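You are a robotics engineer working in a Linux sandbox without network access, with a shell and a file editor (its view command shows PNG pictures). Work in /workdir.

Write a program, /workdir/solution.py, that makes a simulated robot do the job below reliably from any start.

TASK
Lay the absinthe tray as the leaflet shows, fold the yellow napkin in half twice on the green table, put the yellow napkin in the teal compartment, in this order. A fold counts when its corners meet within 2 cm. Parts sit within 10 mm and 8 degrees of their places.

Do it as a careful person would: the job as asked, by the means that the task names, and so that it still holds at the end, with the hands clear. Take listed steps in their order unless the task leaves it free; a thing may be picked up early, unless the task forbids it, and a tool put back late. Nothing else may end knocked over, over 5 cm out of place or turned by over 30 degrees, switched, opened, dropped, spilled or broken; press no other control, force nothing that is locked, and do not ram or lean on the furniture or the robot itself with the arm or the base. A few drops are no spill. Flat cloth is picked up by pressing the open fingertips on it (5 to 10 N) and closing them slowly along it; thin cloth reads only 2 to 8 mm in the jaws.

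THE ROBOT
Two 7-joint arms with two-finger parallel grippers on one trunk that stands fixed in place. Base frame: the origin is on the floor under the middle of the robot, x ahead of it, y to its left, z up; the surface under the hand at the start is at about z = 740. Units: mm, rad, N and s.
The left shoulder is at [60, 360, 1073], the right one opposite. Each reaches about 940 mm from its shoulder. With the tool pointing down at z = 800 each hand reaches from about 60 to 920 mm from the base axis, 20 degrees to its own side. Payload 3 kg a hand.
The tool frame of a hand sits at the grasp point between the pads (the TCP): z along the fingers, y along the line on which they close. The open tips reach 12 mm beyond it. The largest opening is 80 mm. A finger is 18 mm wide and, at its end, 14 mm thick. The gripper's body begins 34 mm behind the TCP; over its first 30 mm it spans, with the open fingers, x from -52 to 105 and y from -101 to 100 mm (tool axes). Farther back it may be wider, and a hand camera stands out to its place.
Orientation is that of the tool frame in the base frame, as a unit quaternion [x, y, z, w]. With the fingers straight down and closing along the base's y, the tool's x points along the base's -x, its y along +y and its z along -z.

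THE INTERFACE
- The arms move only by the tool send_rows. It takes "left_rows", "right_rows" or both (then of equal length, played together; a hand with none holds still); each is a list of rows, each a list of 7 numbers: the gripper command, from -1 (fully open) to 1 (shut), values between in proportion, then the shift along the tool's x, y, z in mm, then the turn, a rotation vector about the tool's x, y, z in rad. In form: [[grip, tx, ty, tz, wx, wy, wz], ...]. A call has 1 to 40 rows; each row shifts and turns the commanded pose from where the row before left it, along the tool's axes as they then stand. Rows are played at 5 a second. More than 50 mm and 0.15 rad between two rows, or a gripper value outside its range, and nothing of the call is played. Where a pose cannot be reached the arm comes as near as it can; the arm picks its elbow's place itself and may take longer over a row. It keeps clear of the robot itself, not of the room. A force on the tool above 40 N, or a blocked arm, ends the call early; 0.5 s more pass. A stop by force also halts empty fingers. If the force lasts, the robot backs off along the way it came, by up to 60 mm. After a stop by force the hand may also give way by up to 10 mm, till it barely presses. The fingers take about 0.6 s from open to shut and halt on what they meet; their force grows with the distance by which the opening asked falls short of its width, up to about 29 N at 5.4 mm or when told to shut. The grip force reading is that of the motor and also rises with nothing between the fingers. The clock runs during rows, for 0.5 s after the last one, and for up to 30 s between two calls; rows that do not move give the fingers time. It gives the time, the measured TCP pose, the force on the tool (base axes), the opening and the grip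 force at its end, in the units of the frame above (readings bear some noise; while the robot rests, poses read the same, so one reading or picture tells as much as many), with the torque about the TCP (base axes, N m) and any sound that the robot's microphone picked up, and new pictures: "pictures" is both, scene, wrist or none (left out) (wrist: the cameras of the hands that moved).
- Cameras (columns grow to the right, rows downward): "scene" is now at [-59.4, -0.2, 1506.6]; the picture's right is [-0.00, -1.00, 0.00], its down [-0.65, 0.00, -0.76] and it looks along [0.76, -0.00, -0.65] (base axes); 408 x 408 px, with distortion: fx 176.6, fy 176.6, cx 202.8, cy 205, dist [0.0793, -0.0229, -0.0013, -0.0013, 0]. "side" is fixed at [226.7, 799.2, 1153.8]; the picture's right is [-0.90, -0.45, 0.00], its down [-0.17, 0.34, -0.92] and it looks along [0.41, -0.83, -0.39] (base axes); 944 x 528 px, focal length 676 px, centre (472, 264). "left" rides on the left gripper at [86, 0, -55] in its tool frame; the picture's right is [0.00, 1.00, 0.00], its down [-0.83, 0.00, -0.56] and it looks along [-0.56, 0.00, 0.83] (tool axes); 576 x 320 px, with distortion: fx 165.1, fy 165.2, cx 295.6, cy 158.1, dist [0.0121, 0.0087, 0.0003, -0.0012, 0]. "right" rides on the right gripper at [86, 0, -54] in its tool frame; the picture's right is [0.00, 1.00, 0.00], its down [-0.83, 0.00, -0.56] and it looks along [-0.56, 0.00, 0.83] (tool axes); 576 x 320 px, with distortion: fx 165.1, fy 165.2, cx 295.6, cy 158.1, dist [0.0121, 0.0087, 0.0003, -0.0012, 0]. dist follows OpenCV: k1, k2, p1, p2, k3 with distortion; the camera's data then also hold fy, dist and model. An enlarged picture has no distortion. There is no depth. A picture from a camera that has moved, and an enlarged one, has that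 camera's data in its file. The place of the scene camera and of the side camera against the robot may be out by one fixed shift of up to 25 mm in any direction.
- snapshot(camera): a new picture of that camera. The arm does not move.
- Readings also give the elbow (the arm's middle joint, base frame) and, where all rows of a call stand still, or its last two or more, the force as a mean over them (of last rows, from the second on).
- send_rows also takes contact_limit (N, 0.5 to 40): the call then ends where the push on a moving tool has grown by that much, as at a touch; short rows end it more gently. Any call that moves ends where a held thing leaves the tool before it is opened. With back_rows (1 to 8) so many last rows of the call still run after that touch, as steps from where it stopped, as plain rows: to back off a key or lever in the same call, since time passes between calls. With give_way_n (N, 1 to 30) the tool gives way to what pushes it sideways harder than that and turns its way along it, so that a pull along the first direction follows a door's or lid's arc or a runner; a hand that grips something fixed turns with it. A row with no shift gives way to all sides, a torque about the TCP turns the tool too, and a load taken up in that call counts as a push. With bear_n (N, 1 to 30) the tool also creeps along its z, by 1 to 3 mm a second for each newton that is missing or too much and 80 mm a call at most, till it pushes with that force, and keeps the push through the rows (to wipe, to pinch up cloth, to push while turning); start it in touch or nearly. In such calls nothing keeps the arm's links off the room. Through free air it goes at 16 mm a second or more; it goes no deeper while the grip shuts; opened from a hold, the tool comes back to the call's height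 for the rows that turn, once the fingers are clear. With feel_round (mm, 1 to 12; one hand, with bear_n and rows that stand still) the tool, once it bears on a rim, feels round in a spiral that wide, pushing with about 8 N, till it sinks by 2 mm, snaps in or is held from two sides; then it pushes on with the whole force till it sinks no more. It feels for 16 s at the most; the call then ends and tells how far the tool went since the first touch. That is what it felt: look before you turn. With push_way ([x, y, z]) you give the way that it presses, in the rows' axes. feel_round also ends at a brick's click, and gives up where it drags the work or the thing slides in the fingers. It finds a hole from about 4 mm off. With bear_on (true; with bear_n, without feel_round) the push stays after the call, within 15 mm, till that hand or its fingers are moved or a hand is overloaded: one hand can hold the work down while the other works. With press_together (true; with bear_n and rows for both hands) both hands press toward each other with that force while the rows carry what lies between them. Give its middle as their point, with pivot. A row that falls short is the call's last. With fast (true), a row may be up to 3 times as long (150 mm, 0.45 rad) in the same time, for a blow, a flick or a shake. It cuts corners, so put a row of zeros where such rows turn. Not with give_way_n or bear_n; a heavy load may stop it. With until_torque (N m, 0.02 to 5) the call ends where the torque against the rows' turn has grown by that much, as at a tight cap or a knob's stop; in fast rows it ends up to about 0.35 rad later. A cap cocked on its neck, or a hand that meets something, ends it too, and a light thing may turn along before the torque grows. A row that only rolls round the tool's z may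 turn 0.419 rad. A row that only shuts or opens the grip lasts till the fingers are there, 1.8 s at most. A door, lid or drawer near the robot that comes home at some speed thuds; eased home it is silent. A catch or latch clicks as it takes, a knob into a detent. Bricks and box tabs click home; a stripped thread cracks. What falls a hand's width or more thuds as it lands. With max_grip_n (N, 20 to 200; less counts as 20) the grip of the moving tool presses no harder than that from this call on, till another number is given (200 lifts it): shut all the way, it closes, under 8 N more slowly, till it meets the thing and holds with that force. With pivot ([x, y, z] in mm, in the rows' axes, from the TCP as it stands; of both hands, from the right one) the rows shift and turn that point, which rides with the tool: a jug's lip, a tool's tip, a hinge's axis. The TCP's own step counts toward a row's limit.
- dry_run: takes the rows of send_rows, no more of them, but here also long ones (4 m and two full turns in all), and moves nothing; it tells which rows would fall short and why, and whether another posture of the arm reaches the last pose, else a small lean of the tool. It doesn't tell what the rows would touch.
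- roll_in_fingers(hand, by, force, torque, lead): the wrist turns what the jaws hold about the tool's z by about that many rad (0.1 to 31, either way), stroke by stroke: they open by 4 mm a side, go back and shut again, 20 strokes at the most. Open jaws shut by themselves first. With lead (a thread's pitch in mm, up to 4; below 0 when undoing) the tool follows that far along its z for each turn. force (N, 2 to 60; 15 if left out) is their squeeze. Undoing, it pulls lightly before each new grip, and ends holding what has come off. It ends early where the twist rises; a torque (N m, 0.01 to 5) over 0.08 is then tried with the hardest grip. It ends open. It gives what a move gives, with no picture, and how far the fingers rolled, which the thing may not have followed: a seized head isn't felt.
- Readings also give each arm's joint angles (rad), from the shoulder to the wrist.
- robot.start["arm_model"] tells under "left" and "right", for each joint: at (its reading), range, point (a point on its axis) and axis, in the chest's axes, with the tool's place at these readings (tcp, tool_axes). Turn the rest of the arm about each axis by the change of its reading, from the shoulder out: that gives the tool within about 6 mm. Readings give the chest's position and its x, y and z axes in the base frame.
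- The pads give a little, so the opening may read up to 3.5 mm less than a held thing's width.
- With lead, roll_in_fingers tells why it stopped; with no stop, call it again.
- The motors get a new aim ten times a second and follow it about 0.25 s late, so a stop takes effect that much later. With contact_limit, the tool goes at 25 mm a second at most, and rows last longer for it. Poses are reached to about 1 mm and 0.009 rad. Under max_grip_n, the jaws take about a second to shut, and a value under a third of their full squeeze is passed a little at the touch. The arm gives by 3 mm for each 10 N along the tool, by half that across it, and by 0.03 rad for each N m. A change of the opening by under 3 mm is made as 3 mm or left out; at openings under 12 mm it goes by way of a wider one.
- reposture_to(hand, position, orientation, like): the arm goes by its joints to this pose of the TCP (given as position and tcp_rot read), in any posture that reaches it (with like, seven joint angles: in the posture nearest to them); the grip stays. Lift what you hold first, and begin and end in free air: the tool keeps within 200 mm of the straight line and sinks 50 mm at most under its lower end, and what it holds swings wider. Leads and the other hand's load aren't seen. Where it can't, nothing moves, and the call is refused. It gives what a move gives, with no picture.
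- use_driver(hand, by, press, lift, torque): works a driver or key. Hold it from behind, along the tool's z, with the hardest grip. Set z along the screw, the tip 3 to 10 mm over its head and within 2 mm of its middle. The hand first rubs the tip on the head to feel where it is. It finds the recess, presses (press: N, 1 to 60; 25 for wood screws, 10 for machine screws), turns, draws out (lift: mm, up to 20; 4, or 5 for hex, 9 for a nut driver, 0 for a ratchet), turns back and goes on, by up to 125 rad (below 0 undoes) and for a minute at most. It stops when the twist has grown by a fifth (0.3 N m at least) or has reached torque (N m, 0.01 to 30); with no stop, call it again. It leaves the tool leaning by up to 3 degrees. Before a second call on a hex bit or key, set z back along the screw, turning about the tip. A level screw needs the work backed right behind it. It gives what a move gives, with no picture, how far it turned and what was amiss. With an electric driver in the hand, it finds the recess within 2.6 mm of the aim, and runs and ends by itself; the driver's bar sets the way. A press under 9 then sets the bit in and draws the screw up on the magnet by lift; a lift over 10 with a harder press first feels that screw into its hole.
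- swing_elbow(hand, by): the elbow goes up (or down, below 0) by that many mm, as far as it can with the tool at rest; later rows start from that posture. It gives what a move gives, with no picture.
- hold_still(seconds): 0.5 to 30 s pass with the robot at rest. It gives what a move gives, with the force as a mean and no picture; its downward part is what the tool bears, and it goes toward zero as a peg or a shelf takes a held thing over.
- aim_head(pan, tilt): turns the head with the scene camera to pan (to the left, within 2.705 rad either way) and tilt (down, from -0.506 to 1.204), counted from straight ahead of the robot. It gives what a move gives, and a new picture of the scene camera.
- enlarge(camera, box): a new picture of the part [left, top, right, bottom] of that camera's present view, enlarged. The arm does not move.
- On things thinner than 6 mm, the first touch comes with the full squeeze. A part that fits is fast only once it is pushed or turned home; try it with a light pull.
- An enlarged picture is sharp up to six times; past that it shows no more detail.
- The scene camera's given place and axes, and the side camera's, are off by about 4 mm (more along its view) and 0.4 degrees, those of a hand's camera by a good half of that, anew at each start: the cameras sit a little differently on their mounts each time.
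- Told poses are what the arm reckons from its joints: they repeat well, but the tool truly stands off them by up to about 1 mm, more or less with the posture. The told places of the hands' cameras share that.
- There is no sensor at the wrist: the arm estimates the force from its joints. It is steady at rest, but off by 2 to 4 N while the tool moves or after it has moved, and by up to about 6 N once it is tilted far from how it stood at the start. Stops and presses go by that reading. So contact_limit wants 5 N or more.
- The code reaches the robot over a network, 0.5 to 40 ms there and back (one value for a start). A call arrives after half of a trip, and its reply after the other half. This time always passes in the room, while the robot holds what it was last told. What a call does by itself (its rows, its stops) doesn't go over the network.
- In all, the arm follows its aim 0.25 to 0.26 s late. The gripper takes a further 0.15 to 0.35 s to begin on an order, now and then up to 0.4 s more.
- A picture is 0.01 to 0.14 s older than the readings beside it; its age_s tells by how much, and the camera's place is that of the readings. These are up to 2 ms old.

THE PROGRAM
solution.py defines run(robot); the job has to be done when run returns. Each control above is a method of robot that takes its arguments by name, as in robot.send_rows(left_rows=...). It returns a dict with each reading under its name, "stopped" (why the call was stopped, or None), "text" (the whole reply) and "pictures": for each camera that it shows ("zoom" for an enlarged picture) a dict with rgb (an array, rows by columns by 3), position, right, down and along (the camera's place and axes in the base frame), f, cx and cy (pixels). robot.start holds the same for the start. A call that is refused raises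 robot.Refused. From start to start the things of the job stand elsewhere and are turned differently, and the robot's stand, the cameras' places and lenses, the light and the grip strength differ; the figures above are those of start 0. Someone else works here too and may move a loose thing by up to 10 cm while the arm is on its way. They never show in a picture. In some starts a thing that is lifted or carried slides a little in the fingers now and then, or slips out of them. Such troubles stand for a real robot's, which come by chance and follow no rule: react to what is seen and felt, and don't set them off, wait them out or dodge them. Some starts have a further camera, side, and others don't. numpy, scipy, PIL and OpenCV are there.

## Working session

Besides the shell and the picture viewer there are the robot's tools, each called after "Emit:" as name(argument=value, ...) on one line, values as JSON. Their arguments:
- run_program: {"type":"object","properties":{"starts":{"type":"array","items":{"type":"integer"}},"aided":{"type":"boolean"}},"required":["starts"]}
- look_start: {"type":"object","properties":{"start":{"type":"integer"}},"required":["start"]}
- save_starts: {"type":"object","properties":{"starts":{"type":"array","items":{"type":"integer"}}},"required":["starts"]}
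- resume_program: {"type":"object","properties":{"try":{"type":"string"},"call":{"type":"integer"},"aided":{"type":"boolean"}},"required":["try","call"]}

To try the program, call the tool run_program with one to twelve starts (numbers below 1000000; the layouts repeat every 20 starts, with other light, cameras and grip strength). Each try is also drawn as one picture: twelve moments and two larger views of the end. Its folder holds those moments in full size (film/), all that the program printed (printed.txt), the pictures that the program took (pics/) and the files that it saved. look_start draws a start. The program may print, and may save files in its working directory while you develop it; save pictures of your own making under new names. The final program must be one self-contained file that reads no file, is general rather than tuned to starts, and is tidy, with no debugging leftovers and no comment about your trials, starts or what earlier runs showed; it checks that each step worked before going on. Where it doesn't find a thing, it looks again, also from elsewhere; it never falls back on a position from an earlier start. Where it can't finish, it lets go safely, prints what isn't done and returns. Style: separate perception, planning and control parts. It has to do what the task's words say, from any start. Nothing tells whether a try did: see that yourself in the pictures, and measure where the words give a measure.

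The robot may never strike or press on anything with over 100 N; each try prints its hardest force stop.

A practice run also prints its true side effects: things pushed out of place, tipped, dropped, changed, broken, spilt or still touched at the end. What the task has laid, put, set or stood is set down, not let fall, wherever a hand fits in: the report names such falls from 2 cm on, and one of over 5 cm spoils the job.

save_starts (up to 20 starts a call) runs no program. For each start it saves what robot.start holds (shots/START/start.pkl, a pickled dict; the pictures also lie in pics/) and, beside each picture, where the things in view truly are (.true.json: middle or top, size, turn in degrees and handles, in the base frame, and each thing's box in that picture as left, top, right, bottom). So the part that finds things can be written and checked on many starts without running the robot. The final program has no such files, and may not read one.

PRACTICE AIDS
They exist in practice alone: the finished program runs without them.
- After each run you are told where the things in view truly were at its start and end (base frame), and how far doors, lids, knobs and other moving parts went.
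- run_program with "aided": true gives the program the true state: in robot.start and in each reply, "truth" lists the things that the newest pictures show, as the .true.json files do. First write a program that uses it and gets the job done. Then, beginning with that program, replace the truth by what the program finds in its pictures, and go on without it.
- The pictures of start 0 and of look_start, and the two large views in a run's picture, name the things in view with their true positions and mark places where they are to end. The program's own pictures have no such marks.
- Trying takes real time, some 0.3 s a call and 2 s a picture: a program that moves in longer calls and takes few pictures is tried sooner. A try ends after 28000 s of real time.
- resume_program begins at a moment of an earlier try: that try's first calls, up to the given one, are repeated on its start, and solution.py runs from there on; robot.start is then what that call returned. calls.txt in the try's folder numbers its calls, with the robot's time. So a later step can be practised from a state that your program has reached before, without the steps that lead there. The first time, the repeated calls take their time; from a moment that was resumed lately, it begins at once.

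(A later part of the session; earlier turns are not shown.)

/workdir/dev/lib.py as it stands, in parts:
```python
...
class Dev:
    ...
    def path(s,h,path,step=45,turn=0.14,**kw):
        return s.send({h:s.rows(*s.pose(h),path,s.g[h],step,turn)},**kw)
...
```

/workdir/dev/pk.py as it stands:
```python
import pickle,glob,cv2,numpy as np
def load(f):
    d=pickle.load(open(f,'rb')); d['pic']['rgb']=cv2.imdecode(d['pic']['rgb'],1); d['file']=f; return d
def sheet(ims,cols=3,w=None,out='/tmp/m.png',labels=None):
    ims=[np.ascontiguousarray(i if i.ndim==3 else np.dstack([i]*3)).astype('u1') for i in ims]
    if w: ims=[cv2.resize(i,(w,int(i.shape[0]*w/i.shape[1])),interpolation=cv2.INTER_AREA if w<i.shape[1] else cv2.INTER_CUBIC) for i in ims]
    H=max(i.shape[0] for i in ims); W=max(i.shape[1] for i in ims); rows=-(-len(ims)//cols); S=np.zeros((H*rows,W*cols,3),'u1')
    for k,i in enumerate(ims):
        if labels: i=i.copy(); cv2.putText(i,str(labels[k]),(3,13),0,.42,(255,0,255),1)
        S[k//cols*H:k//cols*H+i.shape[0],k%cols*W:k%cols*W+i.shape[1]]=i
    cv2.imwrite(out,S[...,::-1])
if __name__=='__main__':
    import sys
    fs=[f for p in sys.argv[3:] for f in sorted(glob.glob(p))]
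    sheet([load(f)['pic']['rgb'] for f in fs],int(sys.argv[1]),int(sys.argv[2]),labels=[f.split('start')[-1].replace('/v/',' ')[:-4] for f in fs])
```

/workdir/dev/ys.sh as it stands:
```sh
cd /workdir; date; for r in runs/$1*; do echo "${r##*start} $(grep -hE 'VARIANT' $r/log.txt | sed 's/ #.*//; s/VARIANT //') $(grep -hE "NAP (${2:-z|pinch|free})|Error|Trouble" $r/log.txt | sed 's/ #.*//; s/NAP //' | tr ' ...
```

Emit:
run_program(starts=[485,488,499,501,504,505,508,519,521,524,525,528], aided=true)

```text
start 485: the program ran to its end; ended at 94 s after 46 calls; force stops 0; side effects: none; picture: runs/069_start485/film.png
truly, at the start (base frame, mm): walnut serving tray middle [605.0, -377.0, 751.0], turned -17.0 degrees; corked water carafe middle [696.0, 284.0, 794.0], turned -79.0 degrees; green-rimmed saucer middle [504.0, 263.0, 749.0], turned -80.0 degrees; absinthe glass middle [518.0, 469.0, 803.0], turned -133.0 degrees; slotted spoon middle [601.0, 375.0, 760.0], turned 180.0 degrees; sugar cube middle [718.0, 182.0, 748.0], turned 168.0 degrees; yellow napkin middle [650.0, 3.0, 740.0], its own corners [[483.0, 149.0, 741.0], [504.0, -153.0, 741.0], [808.0, -137.0, 741.0], [786.0, 165.0, 741.0]], 100% lying open; green table top [770.0, 0.0, 740.0], turned -90.0 degrees; teal compartment top [586.0, -440.0, 746.0], turned -17.0 degrees; leaflet middle [938.0, -11.0, 873.0], turned -84.0 degrees; spoon rest middle [620.0, 375.0, 749.0], turned -90.0 degrees
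truly, at the end (base frame, mm): walnut serving tray middle [605.0, -377.0, 751.0], turned -17.0 degrees; corked water carafe middle [696.0, 284.0, 794.0], turned -79.0 degrees; green-rimmed saucer middle [504.0, 263.0, 749.0], turned -80.0 degrees; absinthe glass middle [518.0, 469.0, 803.0], turned -133.0 degrees; slotted spoon middle [601.0, 375.0, 760.0], turned 180.0 degrees; sugar cube middle [718.0, 182.0, 748.0], turned 168.0 degrees; yellow napkin middle [589.0, 55.0, 745.0], its own corners [[490.0, 53.0, 741.0], [485.0, 45.0, 743.0], [490.0, 40.0, 743.0], [496.0, 42.0, 741.0]], 28% lying open; green table top [770.0, 0.0, 740.0], turned -90.0 degrees; teal compartment top [586.0, -440.0, 746.0], turned -17.0 degrees; spoon rest middle [620.0, 375.0, 749.0], turned -90.0 degrees; leaflet middle [938.0, -11.0, 873.0], turned -84.0 degrees

start 488: the program ran to its end; ended at 94 s after 45 calls; force stops 0; side effects: none; picture: runs/069_start488/film.png
truly, at the start (base frame, mm): walnut serving tray middle [672.0, -430.0, 751.0], turned -85.0 degrees; corked water carafe middle [768.0, 220.0, 794.0], turned 40.0 degrees; green-rimmed saucer middle [542.0, 170.0, 749.0], turned -91.0 degrees; absinthe glass middle [613.0, 420.0, 803.0], turned -74.0 degrees; slotted spoon middle [651.0, 325.0, 760.0], turned 180.0 degrees; sugar cube middle [566.0, 251.0, 748.0], turned 2.0 degrees; yellow napkin middle [650.0, -15.0, 740.0], its own corners [[490.0, 137.0, 741.0], [499.0, -164.0, 741.0], [802.0, -160.0, 741.0], [790.0, 142.0, 741.0]], 100% lying open; green table top [820.0, -50.0, 740.0], turned -90.0 degrees; teal compartment top [606.0, -435.0, 746.0], turned -85.0 degrees; spoon rest middle [670.0, 325.0, 749.0], turned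 -90.0 degrees
truly, at the end (base frame, mm): walnut serving tray middle [672.0, -430.0, 751.0], turned -85.0 degrees; corked water carafe middle [768.0, 220.0, 794.0], turned 40.0 degrees; green-rimmed saucer middle [542.0, 170.0, 749.0], turned -91.0 degrees; absinthe glass middle [613.0, 420.0, 803.0], turned -74.0 degrees; slotted spoon middle [651.0, 325.0, 760.0], turned 180.0 degrees; sugar cube middle [566.0, 251.0, 748.0], turned 2.0 degrees; yellow napkin middle [631.0, -1.0, 744.0], its own corners [[529.0, 15.0, 741.0], [528.0, 2.0, 743.0], [533.0, -3.0, 742.0], [535.0, 1.0, 742.0]], 28% lying open; green table top [820.0, -50.0, 740.0], turned -90.0 degrees; teal compartment top [606.0, -435.0, 746.0], turned -85.0 degrees; spoon rest middle [670.0, 325.0, 749.0], turned -90.0 degrees; leaflet middle [1043.0, -94.0, 873.0], turned -92.0 degrees

start 499: the program ran to its end; ended at 99 s after 47 calls; force stops 0; side effects: none; picture: runs/069_start499/film.png
truly, at the start (base frame, mm): walnut serving tray middle [637.0, -381.0, 751.0], turned -22.0 degrees; corked water carafe middle [810.0, 212.0, 794.0], turned 175.0 degrees; green-rimmed saucer middle [526.0, 243.0, 749.0], turned -25.0 degrees; absinthe glass middle [634.0, 485.0, 803.0], turned 75.0 degrees; slotted spoon middle [543.0, 376.0, 760.0], turned 177.0 degrees; sugar cube middle [776.0, 412.0, 748.0], turned 60.0 degrees; yellow napkin middle [616.0, 4.0, 740.0], its own corners [[453.0, 154.0, 741.0], [466.0, -148.0, 741.0], [770.0, -141.0, 741.0], [756.0, 162.0, 741.0]], 100% lying open; green table top [770.0, 0.0, 740.0], turned -90.0 degrees; teal compartment top [612.0, -442.0, 746.0], turned -22.0 degrees; spoon rest middle [562.0, 375.0, 749.0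], turned -93.0 degrees
truly, at the end (base frame, mm): walnut serving tray middle [637.0, -381.0, 751.0], turned -22.0 degrees; corked water carafe middle [810.0, 212.0, 794.0], turned 175.0 degrees; green-rimmed saucer middle [526.0, 243.0, 749.0], turned -25.0 degrees; absinthe glass middle [634.0, 485.0, 803.0], turned 75.0 degrees; slotted spoon middle [543.0, 376.0, 760.0], turned 177.0 degrees; sugar cube middle [776.0, 412.0, 748.0], turned 60.0 degrees; yellow napkin middle [582.0, 25.0, 745.0], its own corners [[485.0, 23.0, 741.0], [476.0, 21.0, 743.0], [481.0, 15.0, 742.0], [491.0, 14.0, 741.0]], 27% lying open; green table top [770.0, 0.0, 740.0], turned -90.0 degrees; teal compartment top [612.0, -442.0, 746.0], turned -22.0 degrees; spoon rest middle [562.0, 375.0, 749.0], turned -93.0 degrees; leaflet middle [983.0, -56.0, 873.0], turned -81.0 degrees

start 501: the program ran to its end; ended at 93 s after 41 calls; force stops 0; side effects: none; picture: runs/069_start501/film.png
truly, at the start (base frame, mm): walnut serving tray middle [505.0, -369.0, 751.0], turned -168.0 degrees; corked water carafe middle [699.0, 450.0, 794.0], turned -124.0 degrees; green-rimmed saucer middle [469.0, 252.0, 749.0], turned -116.0 degrees; absinthe glass middle [608.0, 263.0, 803.0], turned -152.0 degrees; slotted spoon middle [464.0, 412.0, 760.0], turned 166.0 degrees; sugar cube middle [714.0, 240.0, 748.0], turned 143.0 degrees; yellow napkin middle [516.0, 4.0, 740.0], its own corners [[353.0, 154.0, 741.0], [366.0, -148.0, 741.0], [670.0, -141.0, 741.0], [656.0, 162.0, 741.0]], 100% lying open; green table top [670.0, 0.0, 740.0], turned -90.0 degrees; teal compartment top [491.0, -305.0, 746.0], turned -168.0 degrees; leaflet middle [811.0,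 -128.0, 873.0], turned -93.0 degrees; spoon rest middle [482.0, 408.0, 749.0], turned -104.0 degrees
truly, at the end (base frame, mm): walnut serving tray middle [505.0, -369.0, 751.0], turned -168.0 degrees; corked water carafe middle [699.0, 450.0, 794.0], turned -124.0 degrees; green-rimmed saucer middle [469.0, 252.0, 749.0], turned -116.0 degrees; absinthe glass middle [608.0, 263.0, 803.0], turned -152.0 degrees; slotted spoon middle [464.0, 412.0, 760.0], turned 166.0 degrees; sugar cube middle [714.0, 240.0, 748.0], turned 143.0 degrees; yellow napkin middle [473.0, -21.0, 743.0], its own corners [[517.0, 133.0, 742.0], [329.0, -51.0, 742.0], [328.0, -55.0, 741.0], [514.0, 122.0, 741.0]], 49% lying open; green table top [670.0, 0.0, 740.0], turned -90.0 degrees; teal compartment top [491.0, -305.0, 746.0], turned -168.0 degrees; spoon rest middle [482.0, 408.0, 749.0], turned -104.0 degrees; leaflet middle [811.0, -128.0, 873.0], turned -93.0 degrees

start 504: the program ran to its end; ended at 92 s after 46 calls; force stops 0; side effects: none; picture: runs/069_start504/film.png
truly, at the start (base frame, mm): walnut serving tray middle [656.0, -367.0, 751.0], turned -104.0 degrees; corked water carafe middle [804.0, 340.0, 794.0], turned -155.0 degrees; green-rimmed saucer middle [481.0, 226.0, 749.0], turned 16.0 degrees; absinthe glass middle [694.0, 286.0, 803.0], turned -21.0 degrees; slotted spoon middle [551.0, 387.0, 760.0], turned 178.0 degrees; sugar cube middle [593.0, 308.0, 748.0], turned 170.0 degrees; yellow napkin middle [616.0, 4.0, 740.0], its own corners [[453.0, 154.0, 741.0], [466.0, -148.0, 741.0], [770.0, -141.0, 741.0], [756.0, 162.0, 741.0]], 100% lying open; green table top [770.0, 0.0, 740.0], turned -90.0 degrees; teal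 compartment top [591.0, -351.0, 746.0], turned -104.0 degrees; spoon rest middle [570.0, 386.0, 749.0], turned -92.0 degrees; leaflet middle [883.0, 65.0, 873.0], turned -88.0 degrees
truly, at the end (base frame, mm): walnut serving tray middle [656.0, -367.0, 751.0], turned -104.0 degrees; corked water carafe middle [804.0, 340.0, 794.0], turned -155.0 degrees; green-rimmed saucer middle [481.0, 226.0, 749.0], turned 16.0 degrees; absinthe glass middle [694.0, 286.0, 803.0], turned -21.0 degrees; slotted spoon middle [551.0, 387.0, 760.0], turned 178.0 degrees; sugar cube middle [593.0, 308.0, 748.0], turned 170.0 degrees; yellow napkin middle [579.0, 20.0, 744.0], its own corners [[479.0, 36.0, 741.0], [477.0, 22.0, 743.0], [482.0, 18.0, 742.0], [483.0, 24.0, 741.0]], 27% lying open; green table top [770.0, 0.0, 740.0], turned -90.0 degrees; teal compartment top [591.0, -351.0, 746.0], turned -104.0 degrees; spoon rest middle [570.0, 386.0, 749.0], turned -92.0 degrees; leaflet middle [883.0, 65.0, 873.0], turned -88.0 degrees

start 505: the program ran to its end; ended at 84 s after 42 calls; force stops 0; side effects: none; picture: runs/069_start505/film.png
truly, at the start (base frame, mm): walnut serving tray middle [605.0, -377.0, 751.0], turned -17.0 degrees; corked water carafe middle [696.0, 284.0, 794.0], turned -79.0 degrees; green-rimmed saucer middle [504.0, 263.0, 749.0], turned -80.0 degrees; absinthe glass middle [517.0, 469.0, 803.0], turned -133.0 degrees; slotted spoon middle [601.0, 375.0, 760.0], turned 180.0 degrees; sugar cube middle [718.0, 183.0, 748.0], turned 168.0 degrees; yellow napkin middle [650.0, 3.0, 740.0], its own corners [[483.0, 149.0, 741.0], [504.0, -153.0, 741.0], [808.0, -137.0, 741.0], [786.0, 165.0, 741.0]], 100% lying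 open; green table top [770.0, 0.0, 740.0], turned -90.0 degrees; teal compartment top [586.0, -440.0, 746.0], turned -17.0 degrees; spoon rest middle [620.0, 375.0, 749.0], turned -90.0 degrees; leaflet middle [938.0, -10.0, 873.0], turned -84.0 degrees
truly, at the end (base frame, mm): walnut serving tray middle [605.0, -377.0, 751.0], turned -17.0 degrees; corked water carafe middle [696.0, 284.0, 794.0], turned -79.0 degrees; green-rimmed saucer middle [504.0, 263.0, 749.0], turned -80.0 degrees; absinthe glass middle [517.0, 469.0, 803.0], turned -133.0 degrees; slotted spoon middle [601.0, 375.0, 760.0], turned 180.0 degrees; sugar cube middle [718.0, 183.0, 748.0], turned 168.0 degrees; yellow napkin middle [571.0, 19.0, 743.0], its own corners [[620.0, 172.0, 742.0], [426.0, -5.0, 742.0], [425.0, -7.0, 741.0], [618.0, 161.0, 741.0]], 51% lying open; green table top [770.0, 0.0, 740.0], turned -90.0 degrees; teal compartment top [586.0, -440.0, 746.0], turned -17.0 degrees; spoon rest middle [620.0, 375.0, 749.0], turned -90.0 degrees; leaflet middle [938.0, -10.0, 873.0], turned -84.0 degrees

start 508: the program ran to its end; ended at 96 s after 45 calls; force stops 0; side effects: none; picture: runs/069_start508/film.png
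truly, at the start (base frame, mm): walnut serving tray middle [672.0, -430.0, 751.0], turned -85.0 degrees; corked water carafe middle [768.0, 220.0, 794.0], turned 40.0 degrees; green-rimmed saucer middle [542.0, 170.0, 749.0], turned -91.0 degrees; absinthe glass middle [613.0, 420.0, 803.0], turned -74.0 degrees; slotted spoon middle [651.0, 325.0, 760.0], turned 180.0 degrees; sugar cube middle [566.0, 251.0, 748.0], turned 2.0 degrees; yellow napkin middle [650.0, -15.0, 740.0], its own corners [[490.0, 137.0, 741.0], [499.0, -164.0, 741.0], [802.0, -160.0, 741.0], [790.0, 142.0, 741.0]], 100% lying open; green table top [820.0, -50.0, 740.0], turned -90.0 degrees; teal compartment top [606.0, -435.0, 746.0], turned -85.0 degrees; spoon rest middle [670.0, 325.0, 749.0], turned -90.0 degrees
truly, at the end (base frame, mm): walnut serving tray middle [672.0, -430.0, 751.0], turned -85.0 degrees; corked water carafe middle [768.0, 220.0, 794.0], turned 40.0 degrees; green-rimmed saucer middle [542.0, 170.0, 749.0], turned -91.0 degrees; absinthe glass middle [613.0, 420.0, 803.0], turned -74.0 degrees; slotted spoon middle [651.0, 325.0, 760.0], turned 180.0 degrees; sugar cube middle [566.0, 251.0, 748.0], turned 2.0 degrees; yellow napkin middle [632.0, 2.0, 744.0], its own corners [[532.0, 13.0, 741.0], [530.0, -3.0, 743.0], [536.0, -4.0, 742.0], [533.0, 3.0, 741.0]], 28% lying open; green table top [820.0, -50.0, 740.0], turned -90.0 degrees; teal compartment top [606.0, -435.0, 746.0], turned -85.0 degrees; spoon rest middle [670.0, 325.0, 749.0], turned -90.0 degrees; leaflet middle [1043.0, -94.0, 873.0], turned -92.0 degrees

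start 519: the program ran to its end; ended at 91 s after 45 calls; force stops 0; side effects: none; picture: runs/069_start519/film.png
truly, at the start (base frame, mm): walnut serving tray middle [637.0, -381.0, 751.0], turned -22.0 degrees; corked water carafe middle [810.0, 212.0, 794.0], turned 175.0 degrees; green-rimmed saucer middle [526.0, 243.0, 749.0], turned -25.0 degrees; absinthe glass middle [634.0, 485.0, 803.0], turned 75.0 degrees; slotted spoon middle [543.0, 376.0, 760.0], turned 177.0 degrees; sugar cube middle [776.0, 412.0, 748.0], turned 60.0 degrees; yellow napkin middle [616.0, 4.0, 740.0], its own corners [[453.0, 154.0, 741.0], [466.0, -148.0, 741.0], [770.0, -141.0, 741.0], [756.0, 162.0, 741.0]], 100% lying open; green table top [770.0, 0.0, 740.0], turned -90.0 degrees; teal compartment top [612.0, -442.0, 746.0], turned -22.0 degrees; spoon rest middle [562.0, 375.0, 749.0], turned -93.0 degrees
truly, at the end (base frame, mm): walnut serving tray middle [637.0, -381.0, 751.0], turned -22.0 degrees; corked water carafe middle [810.0, 212.0, 794.0], turned 175.0 degrees; green-rimmed saucer middle [526.0, 243.0, 749.0], turned -25.0 degrees; absinthe glass middle [634.0, 485.0, 803.0], turned 75.0 degrees; slotted spoon middle [543.0, 376.0, 760.0], turned 177.0 degrees; sugar cube middle [776.0, 412.0, 748.0], turned 60.0 degrees; yellow napkin middle [582.0, 20.0, 744.0], its own corners [[497.0, 4.0, 741.0], [470.0, 12.0, 741.0], [476.0, 13.0, 741.0], [498.0, -6.0, 741.0]], 30% lying open; green table top [770.0, 0.0, 740.0], turned -90.0 degrees; teal compartment top [612.0, -442.0, 746.0], turned -22.0 degrees; spoon rest middle [562.0, 375.0, 749.0], turned -93.0 degrees; leaflet middle [983.0, -56.0, 873.0], turned -81.0 degrees

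start 521: the program ran to its end; ended at 90 s after 45 calls; force stops 0; side effects: none; picture: runs/069_start521/film.png
truly, at the start (base frame, mm): walnut serving tray middle [505.0, -369.0, 751.0], turned -168.0 degrees; corked water carafe middle [699.0, 450.0, 794.0], turned -124.0 degrees; green-rimmed saucer middle [469.0, 252.0, 749.0], turned -116.0 degrees; absinthe glass middle [608.0, 263.0, 803.0], turned -152.0 degrees; slotted spoon middle [464.0, 412.0, 760.0], turned 166.0 degrees; sugar cube middle [714.0, 240.0, 748.0], turned 143.0 degrees; yellow napkin middle [516.0, 4.0, 740.0], its own corners [[353.0, 154.0, 741.0], [366.0, -148.0, 741.0], [670.0, -141.0, 741.0], [656.0, 162.0, 741.0]], 100% lying open; green table top [670.0, 0.0, 740.0], turned -90.0 degrees; teal compartment top [491.0, -305.0, 746.0], turned -168.0 degrees; spoon rest middle [482.0, 408.0, 749.0], turned -104.0 degrees; leaflet middle [811.0, -128.0, 873.0], turned -93.0 degrees
truly, at the end (base frame, mm): walnut serving tray middle [505.0, -369.0, 751.0], turned -168.0 degrees; corked water carafe middle [699.0, 450.0, 794.0], turned -124.0 degrees; green-rimmed saucer middle [469.0, 252.0, 749.0], turned -116.0 degrees; absinthe glass middle [608.0, 263.0, 803.0], turned -152.0 degrees; slotted spoon middle [464.0, 412.0, 760.0], turned 166.0 degrees; sugar cube middle [714.0, 240.0, 748.0], turned 143.0 degrees; yellow napkin middle [526.0, 36.0, 746.0], its own corners [[439.0, 48.0, 741.0], [415.0, 32.0, 742.0], [415.0, 31.0, 741.0], [450.0, 8.0, 741.0]], 29% lying open; green table top [670.0, 0.0, 740.0], turned -90.0 degrees; teal compartment top [491.0, -305.0, 746.0], turned -168.0 degrees; leaflet middle [811.0, -128.0, 873.0], turned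 -93.0 degrees; spoon rest middle [482.0, 408.0, 749.0], turned -104.0 degrees

start 524: the program ran to its end; ended at 95 s after 46 calls; force stops 0; side effects: none; picture: runs/069_start524/film.png
truly, at the start (base frame, mm): walnut serving tray middle [656.0, -367.0, 751.0], turned -104.0 degrees; corked water carafe middle [804.0, 340.0, 794.0], turned -155.0 degrees; green-rimmed saucer middle [481.0, 226.0, 749.0], turned 16.0 degrees; absinthe glass middle [694.0, 286.0, 803.0], turned -21.0 degrees; slotted spoon middle [551.0, 387.0, 760.0], turned 178.0 degrees; sugar cube middle [593.0, 308.0, 748.0], turned 170.0 degrees; yellow napkin middle [616.0, 4.0, 740.0], its own corners [[453.0, 154.0, 741.0], [466.0, -148.0, 741.0], [770.0, -141.0, 741.0], [756.0, 162.0, 741.0]], 100% lying open; green table top [770.0, 0.0, 740.0], turned -90.0 degrees; teal compartment top [591.0, -351.0, 746.0], turned -104.0 degrees; spoon rest middle [570.0, 386.0, 749.0], turned -92.0 degrees; leaflet middle [883.0, 65.0, 873.0], turned -88.0 degrees
truly, at the end (base frame, mm): walnut serving tray middle [656.0, -367.0, 751.0], turned -104.0 degrees; corked water carafe middle [804.0, 340.0, 794.0], turned -155.0 degrees; green-rimmed saucer middle [481.0, 226.0, 749.0], turned 16.0 degrees; absinthe glass middle [694.0, 286.0, 803.0], turned -21.0 degrees; slotted spoon middle [551.0, 387.0, 760.0], turned 178.0 degrees; sugar cube middle [593.0, 308.0, 748.0], turned 170.0 degrees; yellow napkin middle [583.0, 20.0, 744.0], its own corners [[501.0, 29.0, 741.0], [469.0, 19.0, 741.0], [469.0, 18.0, 741.0], [503.0, -5.0, 741.0]], 31% lying open; green table top [770.0, 0.0, 740.0], turned -90.0 degrees; teal compartment top [591.0, -351.0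, 746.0], turned -104.0 degrees; spoon rest middle [570.0, 386.0, 749.0], turned -92.0 degrees; leaflet middle [883.0, 65.0, 873.0], turned -88.0 degrees

start 525: the program ran to its end; ended at 99 s after 47 calls; force stops 0; side effects: none; picture: runs/069_start525/film.png
truly, at the start (base frame, mm): walnut serving tray middle [605.0, -377.0, 751.0], turned -17.0 degrees; corked water carafe middle [696.0, 284.0, 794.0], turned -79.0 degrees; green-rimmed saucer middle [504.0, 263.0, 749.0], turned -80.0 degrees; absinthe glass middle [518.0, 469.0, 803.0], turned -133.0 degrees; slotted spoon middle [601.0, 375.0, 760.0], turned 180.0 degrees; sugar cube middle [718.0, 182.0, 748.0], turned 168.0 degrees; yellow napkin middle [650.0, 3.0, 740.0], its own corners [[483.0, 149.0, 741.0], [504.0, -153.0, 741.0], [808.0, -137.0, 741.0], [786.0, 165.0, 741.0]], 100% lying open; green table top [770.0, 0.0, 740.0], turned -90.0 degrees; teal compartment top [586.0, -440.0, 746.0], turned -17.0 degrees; spoon rest middle [620.0, 375.0, 749.0], turned -90.0 degrees
truly, at the end (base frame, mm): walnut serving tray middle [605.0, -377.0, 751.0], turned -17.0 degrees; corked water carafe middle [696.0, 284.0, 794.0], turned -79.0 degrees; green-rimmed saucer middle [504.0, 263.0, 749.0], turned -80.0 degrees; absinthe glass middle [518.0, 469.0, 803.0], turned -133.0 degrees; slotted spoon middle [601.0, 375.0, 760.0], turned 180.0 degrees; sugar cube middle [718.0, 182.0, 748.0], turned 168.0 degrees; yellow napkin middle [594.0, 54.0, 748.0], its own corners [[498.0, 43.0, 741.0], [489.0, 39.0, 741.0], [493.0, 35.0, 741.0], [513.0, 27.0, 741.0]], 27% lying open; green table top [770.0, 0.0, 740.0], turned -90.0 degrees; teal compartment top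 [586.0, -440.0, 746.0], turned -17.0 degrees; spoon rest middle [620.0, 375.0, 749.0], turned -90.0 degrees; leaflet middle [938.0, -11.0, 873.0], turned -84.0 degrees

start 528: the program ran to its end; ended at 96 s after 46 calls; force stops 0; side effects: none; picture: runs/069_start528/film.png
truly, at the start (base frame, mm): walnut serving tray middle [672.0, -430.0, 751.0], turned -85.0 degrees; corked water carafe middle [768.0, 220.0, 794.0], turned 40.0 degrees; green-rimmed saucer middle [542.0, 170.0, 749.0], turned -91.0 degrees; absinthe glass middle [613.0, 420.0, 803.0], turned -74.0 degrees; slotted spoon middle [651.0, 325.0, 760.0], turned 180.0 degrees; sugar cube middle [566.0, 251.0, 748.0], turned 2.0 degrees; yellow napkin middle [650.0, -15.0, 740.0], its own corners [[490.0, 137.0, 741.0], [499.0, -164.0, 741.0], [802.0, -160.0, 741.0], [790.0, 142.0, 741.0]], 100% lying open; green table top [820.0, -50.0, 740.0], turned -90.0 degrees; teal compartment top [606.0, -435.0, 746.0], turned -85.0 degrees; spoon rest middle [670.0, 325.0, 749.0], turned -90.0 degrees
truly, at the end (base frame, mm): walnut serving tray middle [672.0, -430.0, 751.0], turned -85.0 degrees; corked water carafe middle [768.0, 220.0, 794.0], turned 40.0 degrees; green-rimmed saucer middle [542.0, 170.0, 749.0], turned -91.0 degrees; absinthe glass middle [613.0, 420.0, 803.0], turned -74.0 degrees; slotted spoon middle [651.0, 325.0, 760.0], turned 180.0 degrees; sugar cube middle [566.0, 251.0, 748.0], turned 2.0 degrees; yellow napkin middle [631.0, 0.0, 744.0], its own corners [[532.0, 10.0, 741.0], [528.0, 5.0, 743.0], [532.0, -1.0, 742.0], [535.0, -1.0, 741.0]], 28% lying open; green table top [820.0, -50.0, 740.0], turned -90.0 degrees; teal compartment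 top [606.0, -435.0, 746.0], turned -85.0 degrees; spoon rest middle [670.0, 325.0, 749.0], turned -90.0 degrees; leaflet middle [1043.0, -94.0, 873.0], turned -92.0 degrees
```

```bash
cd /workdir; bash dev/ys.sh 069
```

```text
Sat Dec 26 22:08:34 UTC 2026
485 120/3 pinch 2.20 1.90|z 755.3|pinch 3.20 3.00|free S 13.2 [[6,5],[1,-6],[-4,-3],[-3,4]]|
521 120/8 pinch 2.20 2.20|z 755.5|pinch 3.20 2.90|free S 42.4 [[20,5],[-3,-30],[-9,12],[-8,13]]|
504 120/-8 pinch 2.20 2.20|z 755.8|pinch 4.10 3.70|free S 18.3 [[6,9],[1,-3],[-3,-6],[-4,0]]|
488 120/-13 pinch 2.30 2.30|z 755.9|pinch 4.20 3.40|free S 18.5 [[6,10],[1,-5],[-3,-6],[-4,1]]|
525 128/3 pinch 2.10 2.10|z 755.8|pinch 3.30 2.70|free S 26.8 [[6,4],[1,-17],[-4,4],[-3,9]]|
524 128/8 pinch 2.30 2.30|z 755.7|pinch 3.60 2.90|free S 41.6 [[21,-2],[-3,-27],[-9,14],[-8,15]]|
508 128/-8 pinch 2.40 2.40|z 755.2|pinch 3.80 2.70|free S 17.5 [[7,8],[1,0],[-2,-7],[-6,-2]]|
528 128/-13 pinch 2.20 2.20|z 754.8|pinch 2.90 2.90|free S 11.4 [[5,5],[-1,-5],[-3,-3],[-2,4]]|
501 138/3 pinch 2.30 2.20|z 754.8|pinch 2.70 0.00|free S 266.6 [[88,102],[86,91],[-88,-98],[-87,-94]]|
519 138/8 pinch 2.20 2.20|z 755.0|pinch 3.10 2.40|free S 33.3 [[6,-10],[-2,-17],[0,12],[-4,16]]|
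499 138/-8 pinch 2.40 2.00|z 754.7|pinch 3.10 2.40|free S 16.7 [[5,2],[2,-9],[-4,0],[-3,7]]|
505 138/-13 pinch 2.30 2.30|z 754.7|pinch 3.00 0.00|free S 264.7 [[87,102],[86,91],[-87,-98],[-86,-96]]|
```

```bash
cd /workdir; python3 dev/pk.py 8 240 $(for s in 488 504 485 521 528 508 525 524 505 499 501 519; do echo "runs/069_start$s/v/*_t.pkl"; done)
```

```text
(no output)
```

View /tmp/m.png

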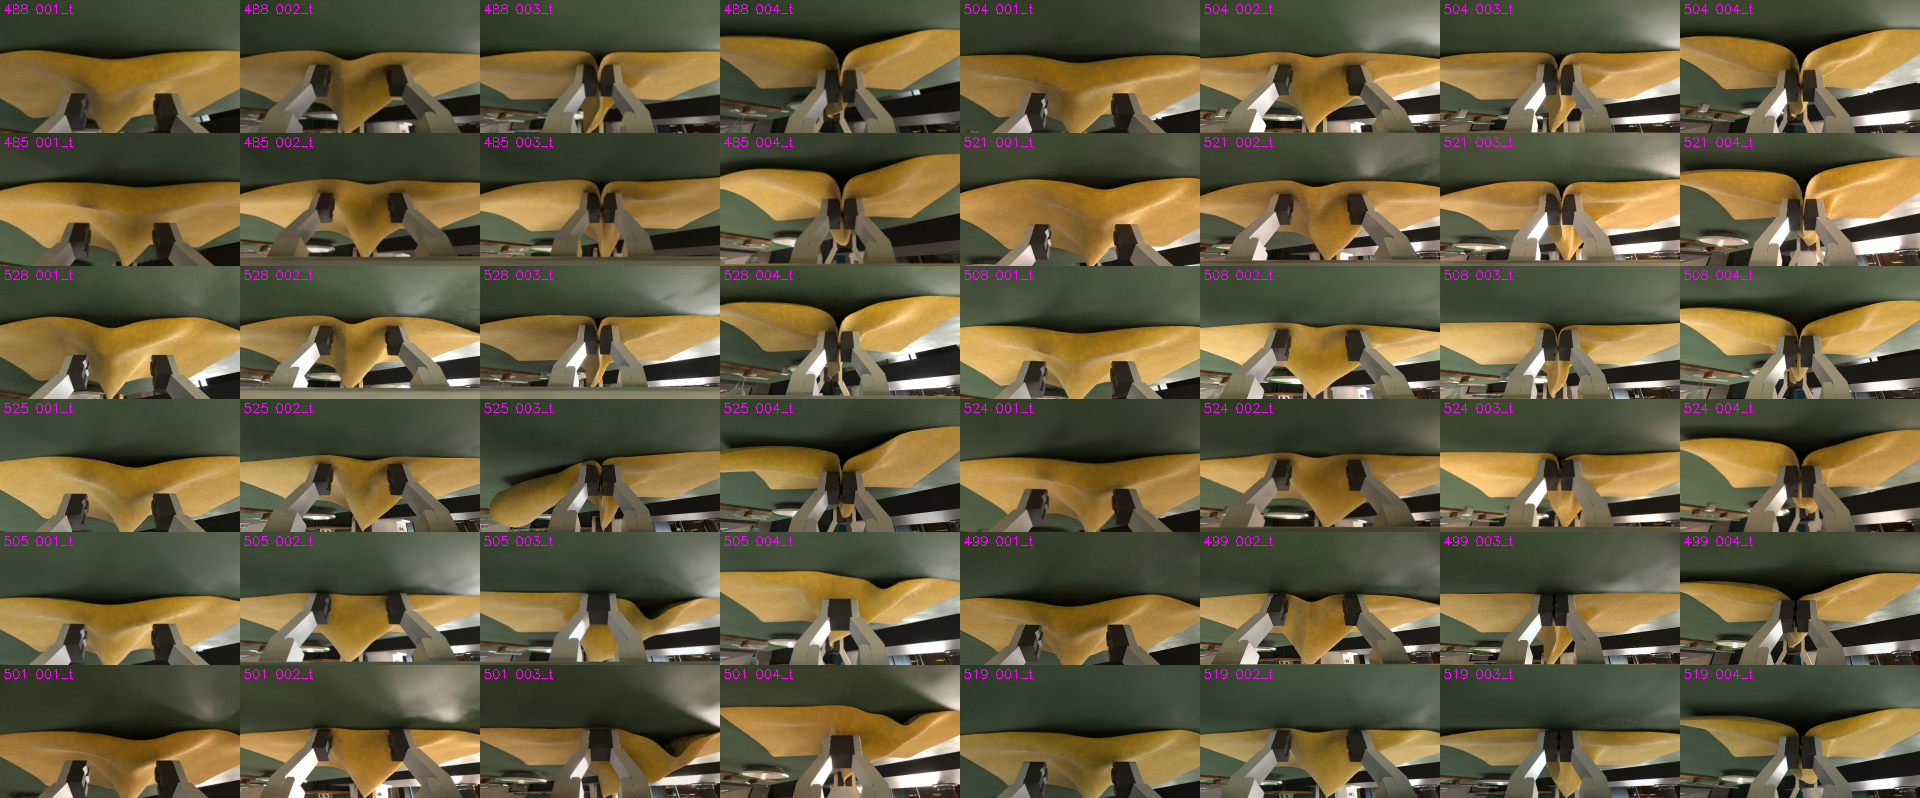

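```bash
cd /workdir; ls runs/064_start399/; for r in runs/06[1-4]*; do echo "${r##*runs/} $(grep -hE 'lay_|pinch2|VAR' $r/log.txt 2>/dev/null | cut -c1-90 | head -3| tr '\n' '|')"; done | cut -c1-260 | head -14; head -c 1500 runs/064_start399/log.txt
```

```text
calls.txt
film
film.png
log.txt
pics
printed.txt
solution.py
v
061_start260 VAR 3|    log('VAR', v); fold1(f, v % 4)|
061_start261 VAR 11|    log('VAR', v); fold1(f, v % 4)|
061_start263 VAR 8|NAP pinch2 S 306.3 [[154,-6,0],[-150,1,1],[-153,3,0],[149,2,0]] at [482.5,70.2,741.2] open|
061_start264 VAR 4|NAP pinch2 S 307.0 [[154,-6,0],[-149,1,1],[-153,3,0],[148,2,0]] at [532.,29.,741.2] open 3|NAP lay_30_3 S 15.7 [[9,-5,0],[-6,0,1],[-4,3,0],[1,3,0]] at [488.2,11.,741.2] open 3.5 2.8|
061_start265 VAR 5|NAP pinch2 S 306.4 [[154,-7,0],[-149,-1,0],[-153,4,0],[148,3,0]] at [529.,70.8,741.] open |NAP lay_45_4 S 14.3 [[6,-7,-1],[-6,1,1],[-1,5,0],[1,1,-1]] at [482.,56.,741.8] open 3.3 2.|
061_start268 VAR 1|    log('VAR', v); fold1(f, v % 4)|
061_start275 VAR 0|    log('VAR', v); fold1(f, v % 4)|
061_start276 VAR 9|NAP pinch2 S 302.1 [[152,-14,0],[-143,-10,0],[-150,-3,0],[140,27,0]] at [385.,122.8,741.] |NAP lay_65_0 S 93.6 [[10,-13,-2],[-11,-32,-2],[-33,-3,-2],[35,48,7]] at [357.,72.2,743.2] |
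061_start278 VAR 2|    log('VAR', v); fold1(f, v % 4)|
061_start279 VAR 10|    log('VAR', v); fold1(f, v % 4)|
061_start280 VAR 6|    log('VAR', v); fold1(f, v % 4)|
061_start284 VAR 7|    log('VAR', v); fold1(f, v % 4)|
062_start300 VAR 10|NAP pinch2 S 303.3 [[152,-5,10],[-148,-2,-8],[-151,2,-8],[146,5,4]] at [522.,129.,748.5] o|NAP lay_0_3 S 15.1 [[7,-7,-1],[-5,-1,1],[-4,3,0],[2,5,-1]] at [515.,33.8,741.8] open 4.5 3|
062_start301 VAR 0|NAP pinch2 S 307.1 [[154,-7,0],[-149,1,1],[-153,4,0],[147,2,0]] at [431.8,30.,741.2] open |NAP lay_0_3 S 17.1 [[7,-8,-1],[-5,3,1],[-3,4,0],[2,1,-1]] at [382.5,38.2,741.8] open 3.5 2|
VAR 6
LANE F 420.0 [624.,-80.] cpu 0.3
  STOP left None [-1.5,1.3,-3.9] [604.4,138.,921.8,-1.5,0.,-0.] []
  STOP right None [0.2,-0.3,-4.8] [618.3,-124.1,920.6,1.6,0.,0.] []
NAP strip S 306.4 [[153,-7,0],[-150,1,1],[-153,4,0],[149,2,0]] at [532.2,8.8,741.2] open 30.4 30.4 t 39.9
NAP pinch2 S 306.4 [[153,-7,0],[-150,1,1],[-153,4,0],[149,2,0]] at [532.2,8.8,741.2] open 3.7 1.9 t 76.6
  STOP left stopped in row 6 (left hand): the force on the tool changed by as much [6.2,-6.3,0.7] [516.8,-6.1,931.7,-0.8,0.3,0.] []
  STOP right stopped in row 6 (left hand): the force on the tool changed by as much [-5.9,6.3,0.2] [612.5,-98.,930.7,2.4,0.3,0.] []
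LANE F 420.0 [618.,60.] cpu 0.1
NAP lay_0_skim S 12.8 [[7,-3,0],[-5,3,2],[-4,1,0],[2,-1,0]] at [485.2,13.2,741.5] open 4.0 1.9 t 88.0
NAP lay_35_fast S 9.6 [[5,2,-1],[-5,0,1],[-2,-2,1],[2,1,0]] at [483.5,12.,742.2] open 3.7 1.9 t 94.2
NAP lay_70_skim S 9.4 [[4,4,-1],[-4,-1,1],[-2,-2,1],[2,0,0]] at [484.8,11.8,742.2] open 3.7 1.9 t 102.2
NAP lay_0_fast S 12.2 [[5,0,-2],[-5,3,2],[-4,2,0],[4,-5,0]] at [484.2,12.8,742.5] open 3.7 1.9 t 108.3
NAP lay_35_skim S 11.4 [[4,2,-1],[-5,2,2],[-2,0,1],[3,-5,-1]] at [484.5,13.,742.2] open 3.7 1.9 t 116.3
NAP lay_30_slow S 10.5 [[4,4,0],[-5,-1,0],[-2,-2,0],[4,-1,0]] at [484.2,13.2,741.5] open 3.7 1.9 t 125.4
NAP free S 10.2 [[3,5,0],[-5,-1,0],[-2,-2,0],[4,-2,0]] at [481.5,15.,741.5] open 29.8 29.8 t 129.1
DIAG free S 10.2 [[-5,1,0],[5,3,0],[2,0,0],[-2,-4,0]]
NAP folded S 10.2 [[3,5,0],[-5,-1,0],[-2,-2,0],
```

```bash
cd /workdir; for r in runs/06[2-4]*; do echo "${r##*start} $(grep -hE 'pinch2' $r/log.txt | sed 's/.*open //; s/ t .*//') $(grep -hE 'NAP lay_|DIAG rel' $r/log.txt | awk '{printf "%s:%s ", $2, $4}' | sed 's/lay_//g')"; done | cut -c1-200
```

```text
300 4.2 2.8 0_3:15.1 25_3:9.7 45_3:8.8 65_3:21.9 65_0:22.2 20_3:15.8 
301 3.5 2.6 0_3:17.1 25_3:14.0 45_3:8.5 65_3:8.8 65_0:8.8 38_3:8.3 rel0:9.4 rel1:20.3 rel2:29.2 
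304 5.0 2.5 25_3:28.1 45_3:29.1 65_3:28.0 65_0:19.2 0_3:14.7 0_3:13.5 rel0:21.0 rel1:24.8 rel2:33.8 
305 3.0 2.6 65_0:15.1 0_3:17.4 25_3:14.1 45_3:13.7 65_3:15.0 65_3:16.2 rel1:19.7 rel2:19.4 rel0:28.8 
308 3.1 2.6 65_0:10.4 0_3:19.9 25_3:20.0 45_3:15.6 65_3:15.6 65_3:11.2 rel0:14.9 rel1:23.4 rel2:28.4 
319 3.4 2.0 65_3:52.7 65_0:54.7 0_3:32.2 25_3:30.0 45_3:39.4 0_3:27.9 rel2:26.9 rel0:31.0 rel1:33.5 
320 4.6 2.6 0_3:26.0 25_3:26.6 45_3:25.4 65_3:25.1 65_0:25.8 65_3:26.8 rel2:26.3 rel0:34.0 rel1:45.6 
321 3.7 2.7 45_3:20.1 65_3:17.1 65_0:9.2 0_3:8.3 25_3:6.7 25_3:9.2 rel1:7.7 rel2:13.6 rel0:17.1 
324 3.4 2.6 25_3:12.2 45_3:14.0 65_3:10.8 65_0:11.2 0_3:17.0 65_3:10.4 rel2:9.3 rel0:17.7 rel1:31.4 
325 4.1 2.9 65_3:17.1 65_0:22.1 0_3:20.0 25_3:23.6 45_3:22.6 65_3:19.3 rel0:21.0 rel1:28.7 rel2:31.7 
328 3.7 2.8 45_3:12.2 65_3:14.2 65_0:14.2 0_3:17.5 25_3:18.3 65_3:17.3 rel2:16.2 rel0:25.7 rel1:32.0 
339 3.7 2.8 25_3:13.2 45_3:13.1 65_3:9.2 65_0:10.5 0_3:18.0 65_3:9.1 rel1:11.6 rel2:20.1 rel0:26.6 
304  
319  
324  
339  
344  
359  
341 3.6 3.6 35_skim:12.4 30_slow:8.9 0_skim:19.1 35_fast:16.5 70_skim:11.7 0_fast:18.1 rel2:22.1 
345 2.9 1.8 35_fast:12.7 70_skim:13.2 0_fast:14.4 35_skim:19.0 30_slow:10.4 0_skim:17.5 rel2:24.1 
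348 3.1 2.5 35_skim:14.4 30_slow:15.2 0_skim:14.2 35_fast:15.0 70_skim:12.1 0_fast:19.1 rel2:19.0 
361 3.1 2.6 35_fast:11.6 70_skim:14.6 0_fast:17.7 
364 3.2 2.6 0_fast:12.5 35_skim:18.0 30_slow:16.4 0_skim:23.4 35_fast:18.1 70_skim:16.0 rel2:17.7 
365 4.2 2.7 0_fast:19.7 35_skim:9.5 30_slow:10.8 0_skim:15.0 35_fast:17.2 70_skim:13.6 rel2:17.1 
368 4.0 3.0 70_skim:15.8 0_fast:28.7 35_skim:24.8 30_slow:18.8 0_skim:19.1 35_fast:20.6 rel2:21.4 
379 4.1 3.0 30_slow:12.0 0_skim:8.3 35_fast:6.2 70_skim:5.9 0_fast:9.3 35_skim:9.3 rel2:16.4 
381 3.1 2.6 70_skim:13.0 0_fast:23.6 35_skim:17.2 30_slow:18.1 0_skim:23.2 35_fast:19.7 rel2:19.4 
384 3.9 3.1 30_slow:12.5 0_skim:11.4 35_fast:10.2 70_skim:8.9 0_fast:18.5 35_skim:8.6 rel2:20.1 
399 3.7 1.9 0_skim:12.8 35_fast:9.6 70_skim:9.4 0_fast:12.2 35_skim:11.4 30_slow:10.5 rel2:9.5 
401 3.1 2.4 0_skim:22.4 35_fast:19.4 70_skim:19.3 0_fast:24.2 35_skim:20.4 30_slow:12.2 rel2:15.7 
```

```bash
cd /workdir; python3 - <<'E'
import sys,glob; sys.path.insert(0,'dev')
from pk import *
fs=[]
for s in ('069_start528','069_start485','069_start488','069_start499','068_start461','069_start525','069_start519','069_start524','069_start521','068_start484'):
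    fs+=sorted(glob.glob('runs/%s/v/*free.pkl'%s))[:1]
sheet([load(f)['pic']['rgb'] for f in fs],5,384,labels=[f[14:17] for f in fs])
E
```

```text
(no output)
```

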